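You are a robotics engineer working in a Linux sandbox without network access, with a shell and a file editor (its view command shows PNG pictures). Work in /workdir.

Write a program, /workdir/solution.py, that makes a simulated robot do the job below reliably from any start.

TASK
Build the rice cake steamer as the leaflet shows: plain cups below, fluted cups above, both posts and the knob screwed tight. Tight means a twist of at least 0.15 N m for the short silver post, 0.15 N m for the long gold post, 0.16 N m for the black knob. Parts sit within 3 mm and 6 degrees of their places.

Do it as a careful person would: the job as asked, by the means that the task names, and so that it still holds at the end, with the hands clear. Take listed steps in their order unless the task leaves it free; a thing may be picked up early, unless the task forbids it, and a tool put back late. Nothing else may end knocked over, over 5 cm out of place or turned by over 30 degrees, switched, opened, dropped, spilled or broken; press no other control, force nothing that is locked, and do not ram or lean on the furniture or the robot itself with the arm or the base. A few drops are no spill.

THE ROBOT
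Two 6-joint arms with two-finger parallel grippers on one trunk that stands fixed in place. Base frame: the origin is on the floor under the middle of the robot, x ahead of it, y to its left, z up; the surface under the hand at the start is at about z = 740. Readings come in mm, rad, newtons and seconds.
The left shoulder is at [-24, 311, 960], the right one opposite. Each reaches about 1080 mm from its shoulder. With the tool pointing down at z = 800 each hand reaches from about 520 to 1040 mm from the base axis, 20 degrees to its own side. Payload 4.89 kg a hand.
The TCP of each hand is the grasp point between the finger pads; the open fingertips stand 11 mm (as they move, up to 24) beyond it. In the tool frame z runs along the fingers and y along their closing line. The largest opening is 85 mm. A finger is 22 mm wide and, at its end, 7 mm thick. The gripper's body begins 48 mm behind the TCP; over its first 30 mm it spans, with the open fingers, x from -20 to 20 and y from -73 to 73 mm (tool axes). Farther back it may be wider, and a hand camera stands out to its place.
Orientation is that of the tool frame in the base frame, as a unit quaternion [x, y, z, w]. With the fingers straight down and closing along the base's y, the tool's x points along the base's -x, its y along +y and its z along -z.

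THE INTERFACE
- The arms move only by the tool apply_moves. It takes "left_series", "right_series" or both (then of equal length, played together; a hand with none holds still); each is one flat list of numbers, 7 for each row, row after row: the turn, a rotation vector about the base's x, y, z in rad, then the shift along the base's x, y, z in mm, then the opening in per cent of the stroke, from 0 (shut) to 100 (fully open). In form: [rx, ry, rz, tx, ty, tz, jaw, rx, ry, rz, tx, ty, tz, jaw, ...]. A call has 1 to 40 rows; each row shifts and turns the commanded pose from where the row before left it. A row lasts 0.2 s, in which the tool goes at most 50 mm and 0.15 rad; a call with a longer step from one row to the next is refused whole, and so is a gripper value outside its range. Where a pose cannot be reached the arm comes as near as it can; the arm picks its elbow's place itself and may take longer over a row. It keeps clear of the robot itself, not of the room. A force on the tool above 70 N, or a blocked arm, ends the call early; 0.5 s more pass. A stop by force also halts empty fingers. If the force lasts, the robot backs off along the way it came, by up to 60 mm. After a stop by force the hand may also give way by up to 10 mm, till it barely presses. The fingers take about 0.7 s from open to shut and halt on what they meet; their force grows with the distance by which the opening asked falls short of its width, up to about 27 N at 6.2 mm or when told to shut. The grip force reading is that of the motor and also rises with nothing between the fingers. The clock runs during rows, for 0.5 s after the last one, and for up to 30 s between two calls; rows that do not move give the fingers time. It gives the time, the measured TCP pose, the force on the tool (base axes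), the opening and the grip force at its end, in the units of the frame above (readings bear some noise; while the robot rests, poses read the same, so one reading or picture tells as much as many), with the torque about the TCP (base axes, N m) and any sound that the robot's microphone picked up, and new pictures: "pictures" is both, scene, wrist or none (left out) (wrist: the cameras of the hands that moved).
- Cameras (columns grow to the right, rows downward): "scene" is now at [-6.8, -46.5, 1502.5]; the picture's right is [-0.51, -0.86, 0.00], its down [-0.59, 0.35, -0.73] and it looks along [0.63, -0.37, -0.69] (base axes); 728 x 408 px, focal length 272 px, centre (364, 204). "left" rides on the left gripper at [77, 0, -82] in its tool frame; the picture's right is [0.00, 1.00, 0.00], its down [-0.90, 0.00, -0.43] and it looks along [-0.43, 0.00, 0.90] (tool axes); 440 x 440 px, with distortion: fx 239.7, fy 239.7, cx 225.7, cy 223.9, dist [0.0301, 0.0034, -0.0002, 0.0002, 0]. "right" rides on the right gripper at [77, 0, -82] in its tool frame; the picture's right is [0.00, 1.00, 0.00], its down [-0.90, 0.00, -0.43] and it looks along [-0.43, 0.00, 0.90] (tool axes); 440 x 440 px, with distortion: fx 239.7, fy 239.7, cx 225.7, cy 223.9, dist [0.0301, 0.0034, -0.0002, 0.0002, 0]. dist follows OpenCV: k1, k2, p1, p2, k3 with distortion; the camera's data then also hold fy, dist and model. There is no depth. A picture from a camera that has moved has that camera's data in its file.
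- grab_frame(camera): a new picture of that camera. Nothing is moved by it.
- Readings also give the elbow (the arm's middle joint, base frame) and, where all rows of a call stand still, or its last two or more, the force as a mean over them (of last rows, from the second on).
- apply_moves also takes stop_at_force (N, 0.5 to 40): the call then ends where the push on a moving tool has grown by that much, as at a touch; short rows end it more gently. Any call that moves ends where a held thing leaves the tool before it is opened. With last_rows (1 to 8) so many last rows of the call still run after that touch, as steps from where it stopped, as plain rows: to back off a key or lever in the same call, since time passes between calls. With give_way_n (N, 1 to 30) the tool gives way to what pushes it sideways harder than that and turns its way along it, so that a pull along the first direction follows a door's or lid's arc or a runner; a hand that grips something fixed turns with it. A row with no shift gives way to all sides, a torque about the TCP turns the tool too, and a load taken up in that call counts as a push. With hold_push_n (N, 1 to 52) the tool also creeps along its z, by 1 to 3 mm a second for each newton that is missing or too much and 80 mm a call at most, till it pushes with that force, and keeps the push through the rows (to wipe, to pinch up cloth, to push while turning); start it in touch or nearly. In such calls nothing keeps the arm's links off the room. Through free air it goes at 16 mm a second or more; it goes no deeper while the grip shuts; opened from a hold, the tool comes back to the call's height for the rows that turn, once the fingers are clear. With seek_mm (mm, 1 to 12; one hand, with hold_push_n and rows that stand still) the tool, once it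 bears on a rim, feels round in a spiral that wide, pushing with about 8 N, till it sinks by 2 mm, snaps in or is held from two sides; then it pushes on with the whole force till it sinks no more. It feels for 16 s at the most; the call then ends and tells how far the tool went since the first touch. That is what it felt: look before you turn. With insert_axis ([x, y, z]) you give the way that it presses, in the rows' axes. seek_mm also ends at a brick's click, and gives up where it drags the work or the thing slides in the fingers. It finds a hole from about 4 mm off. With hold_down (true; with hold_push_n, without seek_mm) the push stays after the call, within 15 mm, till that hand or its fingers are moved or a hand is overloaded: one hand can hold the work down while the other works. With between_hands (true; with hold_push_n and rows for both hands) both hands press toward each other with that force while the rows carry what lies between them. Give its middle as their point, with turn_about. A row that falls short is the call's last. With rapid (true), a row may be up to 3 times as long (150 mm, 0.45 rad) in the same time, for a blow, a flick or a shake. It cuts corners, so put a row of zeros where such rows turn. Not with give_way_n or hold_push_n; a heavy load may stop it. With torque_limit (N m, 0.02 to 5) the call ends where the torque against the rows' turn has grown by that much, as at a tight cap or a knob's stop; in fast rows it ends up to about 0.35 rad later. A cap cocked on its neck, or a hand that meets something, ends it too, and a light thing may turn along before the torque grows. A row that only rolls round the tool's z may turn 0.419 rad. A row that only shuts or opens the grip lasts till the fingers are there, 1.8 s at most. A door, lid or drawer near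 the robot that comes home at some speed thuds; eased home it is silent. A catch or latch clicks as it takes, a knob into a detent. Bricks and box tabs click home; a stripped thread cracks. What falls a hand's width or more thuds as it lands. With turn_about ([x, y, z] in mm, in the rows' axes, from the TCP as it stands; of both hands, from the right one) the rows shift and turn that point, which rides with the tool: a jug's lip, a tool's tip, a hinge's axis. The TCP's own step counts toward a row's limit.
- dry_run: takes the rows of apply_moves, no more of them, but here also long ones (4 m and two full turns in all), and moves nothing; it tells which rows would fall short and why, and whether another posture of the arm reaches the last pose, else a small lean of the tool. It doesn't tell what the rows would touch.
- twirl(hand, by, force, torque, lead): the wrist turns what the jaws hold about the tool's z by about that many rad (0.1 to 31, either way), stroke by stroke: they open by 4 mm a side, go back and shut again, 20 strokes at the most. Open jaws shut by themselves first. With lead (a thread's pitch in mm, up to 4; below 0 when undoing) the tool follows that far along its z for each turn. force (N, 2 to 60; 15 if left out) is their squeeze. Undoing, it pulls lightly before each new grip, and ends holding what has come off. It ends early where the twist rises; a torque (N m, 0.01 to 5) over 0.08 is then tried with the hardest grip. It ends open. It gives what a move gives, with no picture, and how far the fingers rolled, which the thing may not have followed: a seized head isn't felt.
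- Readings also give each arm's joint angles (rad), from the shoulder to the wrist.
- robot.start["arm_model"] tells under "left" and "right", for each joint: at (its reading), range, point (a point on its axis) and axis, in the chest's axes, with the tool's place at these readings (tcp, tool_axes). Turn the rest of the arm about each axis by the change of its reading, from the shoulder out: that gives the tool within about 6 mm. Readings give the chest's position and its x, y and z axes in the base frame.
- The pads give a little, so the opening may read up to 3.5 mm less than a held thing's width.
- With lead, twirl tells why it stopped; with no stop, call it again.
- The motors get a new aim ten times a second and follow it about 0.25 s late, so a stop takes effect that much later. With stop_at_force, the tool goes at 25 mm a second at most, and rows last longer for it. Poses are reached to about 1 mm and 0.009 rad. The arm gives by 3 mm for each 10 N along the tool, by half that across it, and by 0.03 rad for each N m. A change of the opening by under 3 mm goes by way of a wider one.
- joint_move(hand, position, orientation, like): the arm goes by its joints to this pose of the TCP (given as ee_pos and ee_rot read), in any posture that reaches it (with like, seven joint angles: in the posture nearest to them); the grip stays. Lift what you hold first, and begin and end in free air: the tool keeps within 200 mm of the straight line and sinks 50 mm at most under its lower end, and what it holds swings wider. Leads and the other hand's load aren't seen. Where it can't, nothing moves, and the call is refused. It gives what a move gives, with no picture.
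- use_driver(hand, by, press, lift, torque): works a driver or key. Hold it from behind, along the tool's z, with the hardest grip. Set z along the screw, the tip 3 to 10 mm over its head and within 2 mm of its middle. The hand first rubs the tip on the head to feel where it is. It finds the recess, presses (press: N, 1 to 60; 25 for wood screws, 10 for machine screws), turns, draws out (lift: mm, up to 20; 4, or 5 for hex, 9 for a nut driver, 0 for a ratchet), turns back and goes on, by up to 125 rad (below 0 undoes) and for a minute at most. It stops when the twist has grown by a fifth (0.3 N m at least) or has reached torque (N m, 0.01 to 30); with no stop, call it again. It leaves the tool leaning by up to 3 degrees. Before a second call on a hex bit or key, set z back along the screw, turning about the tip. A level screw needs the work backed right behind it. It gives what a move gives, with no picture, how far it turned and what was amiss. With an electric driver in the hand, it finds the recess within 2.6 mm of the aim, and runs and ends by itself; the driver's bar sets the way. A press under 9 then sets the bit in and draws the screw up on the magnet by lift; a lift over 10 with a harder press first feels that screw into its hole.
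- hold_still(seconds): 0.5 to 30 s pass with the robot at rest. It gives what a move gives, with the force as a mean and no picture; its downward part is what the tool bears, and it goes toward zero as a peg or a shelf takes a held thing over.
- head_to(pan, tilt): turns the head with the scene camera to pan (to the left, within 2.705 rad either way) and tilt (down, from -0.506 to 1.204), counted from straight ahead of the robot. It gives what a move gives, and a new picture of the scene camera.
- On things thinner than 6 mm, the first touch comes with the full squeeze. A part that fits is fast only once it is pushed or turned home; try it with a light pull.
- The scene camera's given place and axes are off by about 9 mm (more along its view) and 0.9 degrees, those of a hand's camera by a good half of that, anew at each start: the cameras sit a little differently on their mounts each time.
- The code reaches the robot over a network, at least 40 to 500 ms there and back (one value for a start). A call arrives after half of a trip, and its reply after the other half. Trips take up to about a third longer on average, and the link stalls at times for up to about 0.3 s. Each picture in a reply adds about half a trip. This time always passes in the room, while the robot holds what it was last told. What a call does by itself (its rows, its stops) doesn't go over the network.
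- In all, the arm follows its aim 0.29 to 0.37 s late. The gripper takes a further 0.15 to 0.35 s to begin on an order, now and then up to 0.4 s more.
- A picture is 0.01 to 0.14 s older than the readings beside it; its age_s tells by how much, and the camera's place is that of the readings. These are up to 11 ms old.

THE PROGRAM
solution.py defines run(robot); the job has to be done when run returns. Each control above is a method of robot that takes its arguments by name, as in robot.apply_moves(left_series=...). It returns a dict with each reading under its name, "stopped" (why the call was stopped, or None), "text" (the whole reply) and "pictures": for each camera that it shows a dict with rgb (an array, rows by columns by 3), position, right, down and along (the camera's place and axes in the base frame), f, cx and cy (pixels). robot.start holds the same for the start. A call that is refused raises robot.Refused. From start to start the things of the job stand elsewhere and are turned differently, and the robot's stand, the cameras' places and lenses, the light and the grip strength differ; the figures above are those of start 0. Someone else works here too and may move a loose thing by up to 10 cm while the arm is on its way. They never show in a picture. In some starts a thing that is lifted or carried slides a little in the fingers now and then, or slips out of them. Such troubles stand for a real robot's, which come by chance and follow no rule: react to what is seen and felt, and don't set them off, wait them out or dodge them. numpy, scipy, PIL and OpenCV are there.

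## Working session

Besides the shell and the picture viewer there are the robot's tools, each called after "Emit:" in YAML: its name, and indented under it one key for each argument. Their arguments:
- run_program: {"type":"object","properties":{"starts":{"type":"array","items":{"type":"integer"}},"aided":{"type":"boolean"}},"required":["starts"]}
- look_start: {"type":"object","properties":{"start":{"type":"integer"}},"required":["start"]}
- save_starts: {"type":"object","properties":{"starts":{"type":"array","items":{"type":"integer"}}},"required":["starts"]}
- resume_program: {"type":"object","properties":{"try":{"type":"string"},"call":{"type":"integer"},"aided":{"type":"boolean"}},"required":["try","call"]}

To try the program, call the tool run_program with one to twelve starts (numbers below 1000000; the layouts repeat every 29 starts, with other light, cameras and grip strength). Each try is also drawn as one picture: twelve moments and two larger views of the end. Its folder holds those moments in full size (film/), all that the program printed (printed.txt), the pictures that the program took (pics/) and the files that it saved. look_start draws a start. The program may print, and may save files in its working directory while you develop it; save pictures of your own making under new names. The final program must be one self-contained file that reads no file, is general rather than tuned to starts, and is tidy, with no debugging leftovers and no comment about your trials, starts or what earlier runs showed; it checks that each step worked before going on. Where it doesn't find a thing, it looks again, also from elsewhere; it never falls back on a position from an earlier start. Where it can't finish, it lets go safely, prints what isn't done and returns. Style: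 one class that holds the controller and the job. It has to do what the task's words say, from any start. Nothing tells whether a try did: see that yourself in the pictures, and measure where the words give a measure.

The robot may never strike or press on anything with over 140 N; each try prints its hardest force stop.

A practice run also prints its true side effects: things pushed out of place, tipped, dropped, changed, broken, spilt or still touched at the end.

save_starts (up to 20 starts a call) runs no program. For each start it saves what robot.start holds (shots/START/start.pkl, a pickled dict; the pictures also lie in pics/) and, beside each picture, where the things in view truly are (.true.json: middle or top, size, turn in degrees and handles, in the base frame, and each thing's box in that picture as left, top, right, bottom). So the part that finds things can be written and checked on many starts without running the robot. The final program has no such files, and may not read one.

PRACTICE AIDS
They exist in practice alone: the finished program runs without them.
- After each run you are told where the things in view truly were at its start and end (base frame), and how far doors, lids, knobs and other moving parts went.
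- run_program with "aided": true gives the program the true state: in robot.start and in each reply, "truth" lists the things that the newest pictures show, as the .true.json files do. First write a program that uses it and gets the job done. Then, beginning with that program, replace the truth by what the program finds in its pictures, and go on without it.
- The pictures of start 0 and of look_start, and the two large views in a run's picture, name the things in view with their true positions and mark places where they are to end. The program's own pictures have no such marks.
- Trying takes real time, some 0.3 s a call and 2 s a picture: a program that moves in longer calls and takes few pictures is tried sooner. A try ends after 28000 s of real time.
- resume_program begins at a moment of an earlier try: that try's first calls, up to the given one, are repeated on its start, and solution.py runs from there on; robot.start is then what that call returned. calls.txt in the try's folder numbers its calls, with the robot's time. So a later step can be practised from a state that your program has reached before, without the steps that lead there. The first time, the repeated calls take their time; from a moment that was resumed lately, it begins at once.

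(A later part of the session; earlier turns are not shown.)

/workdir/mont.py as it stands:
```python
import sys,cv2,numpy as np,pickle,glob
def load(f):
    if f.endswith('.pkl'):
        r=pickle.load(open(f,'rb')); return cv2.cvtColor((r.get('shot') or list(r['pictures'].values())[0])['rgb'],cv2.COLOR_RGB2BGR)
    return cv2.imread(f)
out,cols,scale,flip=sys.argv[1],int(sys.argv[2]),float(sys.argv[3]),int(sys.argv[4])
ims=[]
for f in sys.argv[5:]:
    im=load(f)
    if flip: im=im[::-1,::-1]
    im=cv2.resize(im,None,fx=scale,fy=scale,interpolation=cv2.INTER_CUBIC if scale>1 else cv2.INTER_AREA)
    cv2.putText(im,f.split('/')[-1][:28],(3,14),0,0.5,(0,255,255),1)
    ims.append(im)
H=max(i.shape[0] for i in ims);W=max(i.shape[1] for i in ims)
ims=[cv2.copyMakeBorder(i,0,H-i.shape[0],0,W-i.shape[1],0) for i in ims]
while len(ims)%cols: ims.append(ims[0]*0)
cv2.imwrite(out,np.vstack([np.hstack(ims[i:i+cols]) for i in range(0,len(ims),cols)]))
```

```bash
cd /workdir && python mont.py pics/m1.png 3 1.3 1 runs/024_start11/v0355*.pkl runs/024_start2/v0066*.pkl runs/024_start26/v0069*.pkl runs/024_start26/v0081*.pkl runs/024_start28/v0060*.pkl runs/024_start21/v0068*.pkl; grep -A7 '^355 PLAN' runs/024_start11/log.txt | cut -c1-250;  grep -A6 '^66 PLAN' runs/024_start2/log.txt | cut -c1-250; grep -A6 -E '^(60|79) PLAN' runs/024_start28/log.txt | cut -c1-250; grep -A12 '^69 PLAN' runs/024_start26/log.txt | cut -c1-250; grep chart runs/024_start26/log.txt | head -1
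```

```text
355 PLAN -1.23 0.00 -21.77
  #356 t=696.3 move<travel rows=20  p=[781.5, -506.1, 822.6] F=[1.4, 0.3, 0.8] Tz=0.06 w=37.8 g=0.0 q7=0.92 
  #357 t=699.0 shift<stand_up rows=18 {'stop_at_force': 4} p=[782.3, -506.2, 799.2] F=[-0.4, 0.0, 1.0] Tz=-0.02 w=37.8 g=0.1 q7=0.92 ["stopped in row 10 (right hand): the force on the tool changed by as much as was asked; the commanded pose now lies 
  #358 t=700.0 shift<stand_up rows=2  p=[781.7, -505.7, 801.0] F=[0.4, 1.0, -0.3] Tz=0.0 w=37.8 g=0.1 q7=0.92 
  #359 t=701.5 grip<stand_up rows=1  p=[781.7, -505.7, 801.1] F=[0.6, -0.2, -0.8] Tz=0.02 w=0.1 g=33.7 q7=0.92 
  #360 t=703.0 grip<stand_up rows=1  p=[781.7, -505.7, 801.2] F=[0.3, 0.9, 0.9] Tz=0.02 w=38.0 g=0.2 q7=0.92 
  #361 t=708.2 move<travel rows=22  p=[931.5, -203.6, 859.9] F=[-0.8, 1.2, -0.1] Tz=-0.01 w=38.0 g=0.1 q7=2.728 
362 fit measure 0.19 d 6.42 grow -0.55
66 PLAN 1.05 0.00 -10.70
  #67 t=143.5 move<travel rows=17  p=[807.2, -456.3, 819.3] F=[-0.1, 0.8, 0.4] Tz=0.0 w=53.3 g=0.1 q7=-1.281 
  #68 t=146.6 shift<stand_up rows=18 {'stop_at_force': 4} p=[808.6, -455.8, 792.2] F=[0.2, 1.2, 1.8] Tz=0.01 w=53.3 g=0.6 q7=-1.279 ["stopped in row 12 (right hand): the force on the tool changed by as much as was asked; the commanded pose now lies o
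  #69 t=147.9 shift<stand_up rows=2  p=[808.1, -456.5, 796.9] F=[-0.1, 0.9, -0.7] Tz=-0.03 w=53.1 g=0.2 q7=-1.281 
  #70 t=150.3 grip<stand_up rows=1  p=[808.1, -456.3, 797.6] F=[-0.8, -0.6, -0.1] Tz=0.0 w=0.1 g=10.1 q7=-1.281 
  #71 t=151.9 grip<stand_up rows=1  p=[808.1, -456.3, 796.7] F=[-0.6, 0.1, 0.4] Tz=-0.01 w=53.2 g=0.0 q7=-1.281 
  #72 t=157.4 move<travel rows=23  p=[804.6, -559.1, 938.1] F=[0.6, 0.6, -1.2] Tz=0.01 w=53.2 g=0.1 q7=0.244 
60 PLAN -0.80 0.61 -8.77
  #61 t=135.3 move<travel rows=17  p=[758.2, -388.4, 817.4] F=[-0.3, 0.2, -0.6] Tz=0.03 w=35.2 g=0.0 q7=0.686 
  #62 t=138.4 shift<stand_up rows=18 {'stop_at_force': 4} p=[758.7, -388.4, 790.4] F=[0.7, -0.4, 1.2] Tz=0.06 w=35.0 g=0.1 q7=0.686 ["stopped in row 12 (right hand): the force on the tool changed by as much as was asked; the commanded pose now lies o
  #63 t=139.6 shift<stand_up rows=2  p=[758.7, -388.6, 792.5] F=[0.3, -0.1, -0.8] Tz=0.0 w=35.4 g=0.0 q7=0.684 
  #64 t=141.1 grip<stand_up rows=1  p=[758.6, -388.6, 792.5] F=[0.3, -0.4, 0.6] Tz=0.01 w=0.1 g=28.7 q7=0.686 
  #65 t=142.7 grip<stand_up rows=1  p=[758.6, -388.6, 792.5] F=[0.1, 0.0, -0.7] Tz=0.0 w=34.9 g=0.1 q7=0.684 
  #66 t=147.3 move<travel rows=19  p=[473.8, -670.4, 1047.3] F=[0.2, -0.3, -0.4] Tz=0.01 w=85.2 g=0.0 q7=-0.443 
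--
79 PLAN -0.71 0.00 -17.48
  #80 t=183.0 move<travel rows=12  p=[769.7, -400.8, 822.0] F=[0.5, 0.7, 0.4] Tz=0.03 w=35.2 g=0.1 q7=0.552 
  #81 t=186.2 shift<stand_up rows=18 {'stop_at_force': 4} p=[770.2, -400.6, 791.4] F=[-0.1, 0.5, 0.6] Tz=0.02 w=35.2 g=0.5 q7=0.552 ["stopped in row 13 (right hand): the force on the tool changed by as much as was asked; the commanded pose now lies o
  #82 t=187.3 shift<stand_up rows=2  p=[770.0, -400.6, 792.5] F=[-0.4, -0.8, 0.1] Tz=0.0 w=35.2 g=0.0 q7=0.552 
  #83 t=188.8 grip<stand_up rows=1  p=[769.9, -400.8, 792.9] F=[0.3, -0.6, -0.4] Tz=-0.01 w=0.3 g=28.8 q7=0.552 
  #84 t=190.3 grip<stand_up rows=1  p=[769.9, -400.9, 792.9] F=[-0.6, 0.6, 0.3] Tz=0.01 w=34.8 g=0.0 q7=0.552 
  #85 t=195.8 move<travel rows=24  p=[379.2, -783.5, 1047.8] F=[0.3, -1.0, -0.5] Tz=0.02 w=85.1 g=0.2 q7=-0.07 
69 PLAN -0.00 0.00 7.97
  #70 t=151.1 move<travel rows=8  p=[849.0, -170.5, 819.2] F=[-0.3, -0.4, -0.4] Tz=-0.02 w=52.3 g=0.1 q7=0.141 
  #71 t=155.6 shift<stand_up rows=18 {'stop_at_force': 4} p=[848.6, -170.9, 769.7] F=[0.1, 0.3, 0.1] Tz=0.03 w=52.3 g=0.1 q7=0.141 
  #72 t=157.4 grip<stand_up rows=1  p=[848.6, -170.9, 769.8] F=[-0.4, 0.6, -0.4] Tz=-0.01 w=23.5 g=38.5 q7=0.141 
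  #73 t=158.9 shift<stand_up rows=3  p=[848.0, -170.7, 781.8] F=[-0.3, 0.2, -0.5] Tz=0.03 w=23.5 g=38.0 q7=0.141 
73 ASIDE plate 0.00
  #74 t=162.4 move<travel rows=12  p=[796.5, -304.4, 795.1] F=[0.7, 0.1, 2.7] Tz=0.06 w=23.5 g=37.5 q7=-0.185 
  #75 t=164.5 shift<set_aside rows=24 {'stop_at_force': 2.5} p=[796.3, -303.7, 788.8] F=[0.5, -0.5, -0.7] Tz=0.03 w=23.5 g=37.7 q7=-0.183 ["stopped in row 6 (right hand): the force on the tool changed by as much as was asked; the commanded pose now l
  #76 t=166.0 grip<let_go rows=1  p=[796.3, -303.7, 788.5] F=[0.7, 0.5, -0.4] Tz=0.0 w=32.0 g=0.1 q7=-0.183 
  #77 t=167.5 shift<let_go rows=3  p=[795.7, -304.5, 814.4] F=[0.0, 0.8, -0.5] Tz=-0.03 w=32.0 g=0.1 q7=-0.183 
77 at [ 796. -304.]
  #78 t=170.8 move<travel rows=12  p=[821.1, -492.3, 938.3] F=[0.3, 0.3, 0.4] Tz=0.0 w=32.0 g=0.1 q7=0.274 
79 fit find_stack 1.00 d 0.79 grow 0.09 err [-0.6 -0.1]
23 chart [('plate', 940, -324, 0.98), ('cover', 618, -654, 0.98), ('pan', 782, -468, 0.97), ('plate', 852, -152, 0.96), ('plain cup', 632, -282, 0.99), ('silver post', 516, -436, 0.98), ('fluted cup', 714, -330, 0.98), ('fluted cup', 642, -396, 0.98), ('plain cup', 474, -580, 0.98), ('plain cup', 498, -504, 0.98), ('plain cup', 396, -548, 0.98), ('plain cup', 568, -356, 0.96), ('fluted cup', 580, -468, 0.96), ('fluted cup', 432, -672, 0.95), ('spacer', 702, -198, 0.95), ('gold post', 556, -530, 0.93), ('knob', 734, -260, 0.89), ('fluted cup', 336, -618, 0.88), ('plain cup', 268, -892, 0.72)]
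```

View /workdir/pics/m1.png

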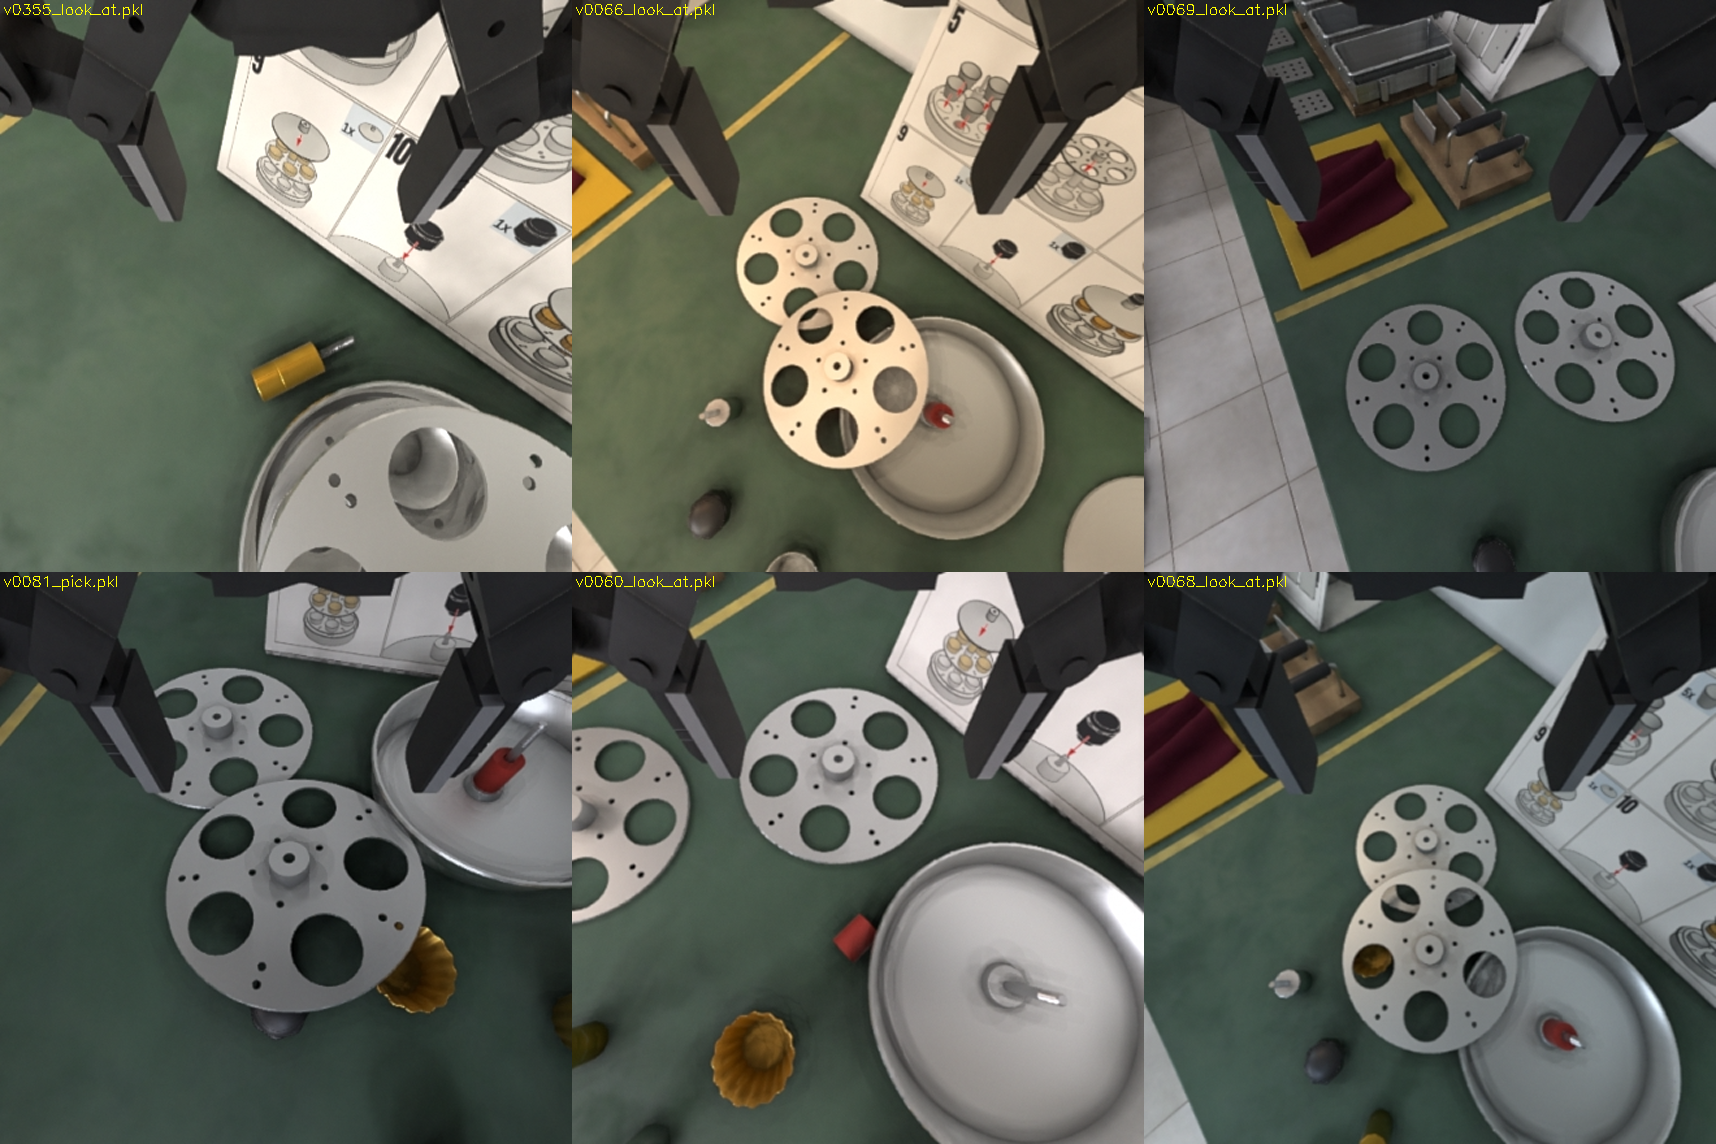

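```bash
cd /workdir; ls; wc -l main.py dev.py exp4.py; sed -n 1,420p main.py
```

```text
base.py
cal.py
circ.py
col.py
collect.py
crops.py
dev.py
drops.sh
exp1.py
exp2.py
exp3.py
exp4.py
hist.py
lay.py
main.py
main_v1.py
main_v2.py
mont.py
mounts.pkl
off.py
ov.py
pics
runs
short.sh
shots
show.py
solution.py
start0
t1.py
t2.py
tcal.py
tchart.py
tcups.py
tdet.py
tfall.py
thand.py
tsc.py
tsc2.py
tseat.py
twide.py
verify.py
vis.py
vt.py
 1224 main.py
   78 dev.py
   22 exp4.py
 1324 total
"""Builds the rice cake steamer with the right arm and its wrist camera.

Lengths are in mm, angles in rad. Heights of parts count from their own foot, heights in the
stack from the bench top.
"""
from types import SimpleNamespace as Record

import cv2
import numpy as np
from scipy.ndimage import map_coordinates, maximum_filter
from scipy.optimize import least_squares
from scipy.spatial.transform import Rotation

# The robot.
SHOULDER = np.array([60.0, -420.0, 960.0])
LEFT_REST = np.array([450.0, 300.0, 1080.0])
LENS_PLACE = np.array([77.0, 0.0, -81.5])
LENS_AXES = Rotation.from_matrix([[0, -0.903, -0.4297], [1, 0, 0], [0, -0.4297, 0.903]]).as_matrix()
STROKE = 85.0
FULL_STRETCH = 800.0
ROLL_RANGE = 2.85
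UP = np.array([0.0, 0.0, 1.0])
STILL = np.zeros(6)

# The part of the bench that is searched, and the spots (reach, bearing in degrees) looked at for it.
FIELD_CENTRE, FIELD_HALF = SHOULDER[:2] + [620, -40], 500
SURVEY = ((420, -40), (450, 0), (700, -35), (720, -8), (700, 20), (930, 10))
SURE = 0.8    # the likeness above which a part counts as recognised


def kind(colour, radius, face, top, foot=0.0, grasp=0.0, width=0.0, mouth=0.0, thread=0.0, facets=0):
    """A sort of part: the radius and height of its widest face, its full height, the radius of its
    foot, the tool's height and opening when it is held, the height at which its bore begins, the
    length of its thread (one turn a mm) and the number of flats round it."""
    return Record(colour=colour, radius=radius, face=face, top=top, foot=foot, grasp=grasp, width=width,
                  mouth=mouth, thread=thread, facets=facets, wide=radius > 30)


KINDS = {
    'pan': kind('grey', 88, 28.6, 61),
    'cover': kind('grey', 81.2, 2.8, 38, grasp=49, width=24.5, mouth=23),
    'plate': kind('grey', 78.2, 3, 16, grasp=28.7, width=23),
    'plain cup': kind('grey', 22.5, 25, 25, foot=16, grasp=38, width=44),
    'fluted cup': kind('gold', 22.1, 25, 25, foot=16, grasp=38, width=43),
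    'knob': kind('dark', 15, 18, 24, foot=8.5, grasp=29, width=31, thread=6, facets=8),
    'gold post': kind('gold', 11, 44, 72, foot=10, grasp=40, width=21.5, thread=4, facets=12),
    'silver post': kind('bright', 11, 34, 63, foot=10, grasp=32, width=21.5, thread=4, facets=12),
    'spacer': kind('red', 10, 24, 24, foot=10, grasp=30, width=19),
}
LOOSE = [name for name in KINDS if name != 'pan']
BORE, STUD, KNOB_NECK = 3.5, 3.0, 7.0
PITCH = 2 * np.pi / 5
HOLE_CIRCLE, HOLE_RADIUS = 52.0, 19.1
DOTS = np.array([r * np.exp(1j * PITCH * (k + 0.5)) for r in (24, 60, 69) for k in range(5)])
CUP_SINK = 12.5
PLATE_DRAG = 0.115   # tightening the gold post and the knob takes the upper plate along by this angle
TWIST = 0.23         # N m: what is asked, and a margin for the noise of the reading

# The leaflet: each part with the height at which its foot ends up.
STEPS = (('spacer', 8), ('plate', 32), ('silver post', 48), ('plain cup', 22.5), ('plate', 82),
         ('gold post', 98), ('fluted cup', 72.5), ('cover', 120), ('knob', 158))


def ramp(value, low, high):
    return np.clip((value - low) / (high - low), 0, 1)


def wrap(angle, period=2 * np.pi):
    return (angle + period / 2) % period - period / 2


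def heading(vector):
    return float(np.arctan2(vector[1], vector[0]))


def along(angle):
    return np.array([np.cos(angle), np.sin(angle)])


def gap(a, b):
    return float(np.linalg.norm(np.subtract(a[:2], b[:2])))


def attitude(yaw, pitch):
    """Tool axes: fingers down, the camera looking towards yaw, the tips swung forward by pitch."""
    return Rotation.from_euler('ZY', [yaw, np.pi - pitch]).as_matrix()


def stretch(place, yaw, pitch):
    """How far upper arm and forearm must span for this pose of the tool."""
    fingers = attitude(yaw, pitch)[:, 2]
    wrist = place - 242 * fingers - SHOULDER
    swing = heading(wrist) - np.arcsin(min(1.0, 127 / np.hypot(*wrist[:2])))
    across = np.append(along(swing + np.pi / 2), 0)
    link = np.cross(fingers, across)
    return np.linalg.norm(wrist - 127 * across - 100 * link / np.linalg.norm(link))


def within_reach(place, yaw, pitch):
    """The place itself, or the nearest one towards the shoulder that the arm can reach."""
    inward = np.append(along(heading(SHOULDER - place)), 0)
    for _ in range(2):
        place = place + inward * max(0.0, stretch(place, yaw, pitch) - FULL_STRETCH - 4)
    return place


def tip_length(opening):
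    return float(np.interp(opening, [30, 45, 85], [24, 22, 11]))


def annulus(inner, outer, step):
    n = int(outer / step) + 1
    r = np.hypot(*np.mgrid[-n:n + 1, -n:n + 1]) * step
    weights = ramp(r, outer + step / 2, outer - step / 2)
    return weights * ramp(r, inner - step / 2, inner + step / 2) if inner > 0 else weights


def local_mean(image, seen, weights, least=0.55):
    """The weighted mean of an image round each cell, over those cells that were seen."""
    weights = (weights / weights.sum()).astype(np.float32)
    total, cover = (cv2.filter2D(layer, -1, weights, borderType=cv2.BORDER_CONSTANT) for layer in (image, seen))
    return total / np.maximum(cover, least)


def circle(radius, height, count=72):
    return np.c_[radius * along(np.arange(count) * 2 * np.pi / count).T, np.full(count, height)]


def level_grid(centre, height, half, step):
    ticks = np.arange(-half, half + step / 2, step)
    x, y = np.meshgrid(centre[0] + ticks, centre[1] + ticks)
    return np.stack([x, y, np.full_like(x, height)], -1)


def lying_pose(shape):
    """For a part on its side: the slope of its axis, and how far along the axis and how high
    above the bench it is gripped."""
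    if shape.radius < 20:
        return 0.0, max(14.0, shape.face / 2), shape.radius
    slope = np.arctan2(shape.radius - shape.foot, shape.face)
    return slope, shape.face, shape.radius * np.cos(slope)


def lying_outline(shape, direction, step):
    """The outline from above of a part on its side, as a picture centred on where it is gripped."""
    slope, middle, _ = lying_pose(shape)
    axes = Rotation.from_euler('ZY', [direction, np.pi / 2 - slope]).as_matrix()
    pieces = [(circle(shape.foot, 0), circle(shape.radius, shape.face)),
              (circle(STUD, shape.face), circle(STUD, shape.top))]
    if shape is KINDS['knob']:
        pieces = [(circle(shape.foot, 0), circle(shape.foot, KNOB_NECK)),
                  (circle(shape.radius, KNOB_NECK), circle(shape.radius, shape.top))]
    n = int((max(shape.top - middle, 30) + 10) / step)
    outline = np.zeros((2 * n + 1, 2 * n + 1), np.uint8)
    for piece in pieces:
        corners = ((np.vstack(piece) - middle * UP) @ axes.T)[:, :2] / step + n
        cv2.fillConvexPoly(outline, cv2.convexHull(np.round(16 * corners).astype(np.int32)), 1, shift=4)
    return outline


def resting_ways(name, step):
    """How a small part may come to rest when it is dropped: the way, the height of its outline
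    from above, and that outline for each direction of its top."""
    def disc(radius):
        return {0.0: np.pad(annulus(0, radius, step) > 0.5, int(8 / step)).astype(np.uint8)}

    shape = KINDS[name]
    directions = np.radians(np.arange(0, 360, 6 * step))
    yield 'lying', lying_pose(shape)[2], {angle: lying_outline(shape, angle, step) for angle in directions}
    if name == 'knob':
        yield 'upturned', shape.face, disc(shape.radius + 1)
    if 'cup' in name:
        yield 'upturned', shape.top, disc(shape.foot + 2)    # its wall mirrors the bench
        yield 'heaped', shape.top + 6, disc(shape.radius)
        yield 'heaped', shape.top + 20, disc(shape.radius)


class SteamerBuilder:
    """The controller of the arm and the job that it does.

    A step that goes wrong but can be tried again raises RuntimeError; a part that is not to be
    had raises LookupError.
    """

    def __init__(self, robot):
        self.robot = robot
        self.state = robot.start
        self.opening = STROKE
        self.aim = self.tcp               # where the tool is commanded to be
        self.doubt = np.ones(3)           # the variance of that, in units of the arm's own scatter
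        self.mount = np.zeros(6)          # how the camera is off its drawing: shift and turn
        self.green = [-0.4, -0.2, 4.3]    # the bench's colour as this camera shows it
        self.table = 740.0
        self.bench = None                 # for a grid of spots, the distances to its edge and to foreign things
        self.parts = []                   # the loose parts that stand on the bench
        self.misses = []                  # the parts that were tried for in vain
        self.held = None
        self.lost = None                  # the kind of the part that has just been dropped
        self.picky = True                 # whether a part that sits oddly in the fingers is taken anew
        self.axis = None                  # where the pan's rod stands
        self.facing = 0.0
        self.rod_top = KINDS['pan'].top
        self.disc = kind('grey', KINDS['pan'].radius, KINDS['pan'].face, 0)
        self.tiers = []                   # the heights of the plates on the rod
        self.holes = 0.0                  # the direction of the top plate's first hole
        self.filled = set()
        self.redone = set()

    # ------------------------------------------------------------------ motion

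    @property
    def tcp(self):
        return np.array(self.state['right_ee_pos'], float)

    @property
    def axes(self):
        return Rotation.from_quat(self.state['right_ee_rot']).as_matrix()

    @property
    def angles(self):
        """Yaw, unwrapped by the joints, and pitch of the tool."""
        axes, joints = self.axes, self.state['right_joint angles']
        rough = joints[0] - joints[6]
        yaw = rough + wrap(heading(axes[:, 1]) - np.pi / 2 - rough)
        return yaw, float(np.arctan2(axes[:2, 2] @ along(yaw), -axes[2, 2]))

    def follow(self, rows, options):
        """Keeps track of the commanded place, which stops and pushes change by unknown amounts."""
        way, stopped = np.sum(rows, 0)[3:], self.state['stopped']
        self.aim = self.aim + way
        error = self.tcp - self.aim
        if 'hold_push_n' in options:
            error[2] -= 0.3 * self.state['right_wrist_force'][2]
        if stopped and 'stop_at_force' in options and 'line' in stopped:
            unit = way / np.linalg.norm(way)
            self.aim, self.doubt = self.aim + unit * (unit @ error), np.maximum(self.doubt, np.abs(unit))
        elif not stopped and 'hold_push_n' in options and 'seek_mm' not in options:
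            self.aim[2], self.doubt[2] = self.aim[2] + error[2], 1.0
        elif stopped or 'seek_mm' in options or np.linalg.norm(error) > 7:
            self.aim, self.doubt = self.aim + error, np.ones(3)
        elif way.any():
            self.doubt = self.doubt / (1 + self.doubt)
            self.aim = self.aim + self.doubt * error

    def play(self, rows, **options):
        """Runs rows of turn and shift with the present opening; returns why they stopped, if so."""
        jaw = 100 * self.opening / STROKE
        for first in range(0, len(rows), 40):
            batch = rows[first:first + 40]
            self.state = self.robot.apply_moves(right_series=[float(v) for row in batch for v in (*row, jaw)], **options)
            self.follow(batch, options)
            if self.held and self.opening == 0 and self.state['right_width'] < self.held.width - 8:
                self.lost, self.held = self.held.name, None
                raise RuntimeError(f'the {self.lost} slipped out of the fingers')
            if self.state['stopped']:
                break
        return self.state['stopped']

    def leg(self, start, end, across):
        """Poses (x, y, z, yaw, pitch) from one to the other, eased in and out and kept within reach.

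        A leg across the bench stays low and rises only where things stand in the way.
        """
        poses = np.linspace(start, end, 50)
        if across:
            floor = self.safe_height(poses)
            floor = np.minimum(np.maximum.accumulate(floor), np.maximum.accumulate(floor[::-1])[::-1])
            dip = np.minimum(0, floor - np.linspace(floor[0], floor[-1], len(floor)))
            poses[1:-1, 2] = np.maximum(floor, poses[:, 2] + dip)[1:-1]
        for pose in poses[1:]:
            pose[:3] = within_reach(pose[:3], *pose[3:])
        steps = np.diff(poses, axis=0, prepend=poses[:1])
        rows = np.maximum(np.linalg.norm(steps[:, :3], axis=1) / 30, np.linalg.norm(steps[:, 3:], axis=1) / 0.085).cumsum()
        marks = rows[-1] * (1 - np.cos(np.linspace(0, np.pi, max(3, int(rows[-1]) + 2))[1:])) / 2
        return list(np.transpose([np.interp(marks, rows, column) for column in poses.T]))

    def move(self, *goals, across=None):
        """Goes through poses given as (place, yaw, pitch); across is the index of a leg across the bench."""
        poses = [np.append(self.aim, self.angles)]
        for index, (place, yaw, pitch) in enumerate(goals):
            poses += self.leg(poses[-1], np.append(within_reach(place, yaw, pitch), [yaw, pitch]), index == across)
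        frames = Rotation.from_matrix([self.axes] + [attitude(*pose[3:]) for pose in poses[1:]])
        rows = np.c_[(frames[1:] * frames[:-1].inv()).as_rotvec(), np.diff(poses, axis=0)[:, :3]]
        if self.play([*rows, STILL]):
            raise RuntimeError(f'a move was stopped ({self.state["stopped"]})')
        if np.linalg.norm(self.tcp - poses[-1][:3]) > 10:
            raise RuntimeError('a move fell short')

    def shift(self, offset, step=25.0, **options):
        """Moves in a straight line without turning, by at most step a row."""
        count = max(1, int(np.ceil(np.linalg.norm(offset) / step)))
        return self.play([[0, 0, 0, *np.divide(offset, count)]] * count + [STILL], **options)

    def roll(self, angle, step, rise=0.0, **options):
        """Turns about the vertical, by at most step a row."""
        count = max(1, int(np.ceil(abs(angle) / step)))
        return self.play([[0, 0, angle / count, 0, 0, rise / count]] * count, **options)

    def grip(self, opening):
        self.opening = opening
        self.play([STILL])
        return self.state['right_width']

    def safe_height(self, spots):
        """The heights of the tool at which it and its load clear everything round these spots."""
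        spots, tallest = np.array(spots)[:, :2], KINDS['gold post'].top
        hang, span, lowest, things = 26.0, 100.0, tallest, []
        if self.held:
            hang, lowest = max(hang, np.linalg.norm(self.held.foot)), KINDS['plain cup'].top
            span = max(KINDS[self.held.name].radius + 25, 45 + 100 * abs(np.sin(self.held.lean)))
            things = [(np.linalg.norm(spots - p.xy, axis=1) - KINDS[p.name].radius, KINDS[p.name].top) for p in self.parts]
            things.append((self.from_foreign(spots), tallest))
        if self.axis is not None:
            things.append((np.linalg.norm(spots - self.axis, axis=1) - KINDS['pan'].radius, self.rod_top))
        tops = [np.full(len(spots), lowest)] + [top - 1.2 * np.maximum(0, distance - span) for distance, top in things]
        return self.table + np.max(tops, 0) + hang + 15

    def travel(self, place, yaw, pitch):
        """Goes to a pose: up, across the bench and down."""
        first, last = self.safe_height([self.aim, place])
        up = [(np.append(self.aim[:2], first), *self.angles)] if self.aim[2] < first - 3 else []
        over = [(np.append(place[:2], last), yaw, pitch)] if place[2] < last - 3 else []
        self.move(*up, *over, (place, yaw, pitch), across=len(up))

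    # ------------------------------------------------------------------ the camera

    def picture(self):
        """A picture from the wrist, with its colours sorted relative to the green of the bench."""
        shot = self.robot.grab_frame(camera='right')['pictures']['right']
        view = Record(rgb=shot['rgb'].astype(np.float32), tcp=self.tcp, axes=self.axes,
                      focal=np.array([shot['f'], shot['fy']]), centre=np.array([shot['cx'], shot['cy']]),
                      dist=np.array(shot['dist']), opening=self.state['right_width'])
        red, light, blue = np.moveaxis(np.log(cv2.GaussianBlur(view.rgb, (0, 0), 0.7) + 6), -1, 0)
        red, blue = red - light, blue - light
        green = (red + blue < -0.25) & (red < -0.05) & (blue > -0.6) & (light > np.log(35))
        if green.sum() > 8000:
            self.green = [np.median(channel[green]) for channel in (red, blue, light)]
        red, blue, light = (a - b for a, b in zip((red, blue, light), self.green))
        colours = {'red': ramp(red + blue, 0.6, 1.0), 'gold': ramp(-blue, 0.2, 0.5) * ramp(red, 0.15, 0.35)}
        grey = ramp(red + blue, 0.1, 0.25) * (1 - colours['red']) * ramp(-blue, 0.3, 0.1)
        view.colours = dict(colours, grey=grey, bright=grey * ramp(light, -0.1, 0.2),
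                            dark=grey * ramp(light, 0.15, -0.1),
                            bench=ramp(red + blue, 0.25, 0.1) * ramp(red, 0.3, 0.15))
        return view

    def camera(self, view, mount=None):
        mount = self.mount if mount is None else mount
        return (view.tcp + view.axes @ (LENS_PLACE + mount[:3]),
                view.axes @ LENS_AXES @ Rotation.from_rotvec(mount[3:]).as_matrix())

    def project(self, view, points, mount=None):
        place, axes = self.camera(view, mount)
        seen = (points - place) @ axes
        x, y = np.moveaxis(np.clip(seen[..., :2] / np.maximum(seen[..., 2:], 1), -2, 2), -1, 0)
        k1, k2, p1, p2, k3 = view.dist
        r = x * x + y * y
        scale = 1 + r * (k1 + r * (k2 + r * k3))
        return np.stack([x * scale + 2 * p1 * x * y + p2 * (r + 2 * x * x),
                         y * scale + 2 * p2 * x * y + p1 * (r + 2 * y * y)], -1) * view.focal + view.centre

    def blank(self, mask, view, points):
        cv2.fillConvexPoly(mask, cv2.convexHull(np.round(self.project(view, points)).astype(np.int32)), 0)

    def unhidden(self, view):
        """Which pixels the gripper leaves free."""
        mask = np.ones(view.rgb.shape[:2], np.float32)
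        half, tip = view.opening / 2, tip_length(view.opening)
        pad = [(12, half - 0.5, tip + 1), (12, half + 10, tip + 1), (12, half - 0.5, tip - 40), (15, half + 20, tip - 36)]
        link = [(14, half, tip - 40), (20, half + 30, tip - 38), (22, 5, -70), (22, 76, -70)]
        body = [(40, 0, -60), (40, 45, -60), (40, 0, -70)]
        for piece in (pad, link, body):
            for side in (-1, 1):
                corners = np.array([(front * x, side * y, z) for x, y, z in piece for front in (-1, 1)])
                self.blank(mask, view, view.tcp + corners @ view.axes.T)
        return mask

    def beside_load(self, view):
        """Which pixels neither the gripper nor its load hides."""
        mask = self.unhidden(view)
        if self.held:
            shape = KINDS[self.held.name]
            outline = np.vstack([circle(shape.radius + 3, -z) for z in (0, shape.face)]) + self.held.foot
            self.blank(mask, view, view.tcp + outline @ view.axes.T)
        return mask

    def beside_stack(self, view):
        """Which pixels neither the gripper nor the steamer hides."""
        mask = self.unhidden(view)
        if self.axis is not None:
            rings = [circle(KINDS['pan'].radius + 1, KINDS['pan'].face), circle(8, self.rod_top + 3),
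                     circle(self.disc.radius + 1, self.disc.face + 14)]
            self.blank(mask, view, np.vstack(rings) + np.append(self.axis, self.table))
        return mask

    @staticmethod
    def sample(image, pixels):
        return cv2.remap(image, pixels.astype(np.float32), None, cv2.INTER_LINEAR)

    def look_at(self, xy, distance, yaw, pitch):
        """Takes a picture of a spot on the bench, leaning the hand out as far as the reach needs."""
        sight = LENS_PLACE + distance * np.array([-0.146, 0, 0.989])
        while True:
            place = np.append(xy, self.table) - attitude(yaw, pitch) @ sight
            if stretch(place, yaw, pitch) < FULL_STRETCH - 10 or pitch > 0.9:
                break
            pitch += 0.05
        self.travel(place, yaw, pitch)
        return self.picture()

    # ------------------------------------------------------------------ recognising parts

    def on_bench(self, points):
        """How far points lie inside the bench's outline."""
        if self.bench is None:
            return np.full(points.shape[:-1], np.inf)
        return self.sample(self.bench.inside, (points[..., :2] - FIELD_CENTRE + FIELD_HALF) / 4)

    def from_foreign(self, points):
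        """How far points lie from the things on the bench that are not part of the steamer."""
        cells = (points[..., 1::-1] - FIELD_CENTRE[::-1] + FIELD_HALF) / 4
```

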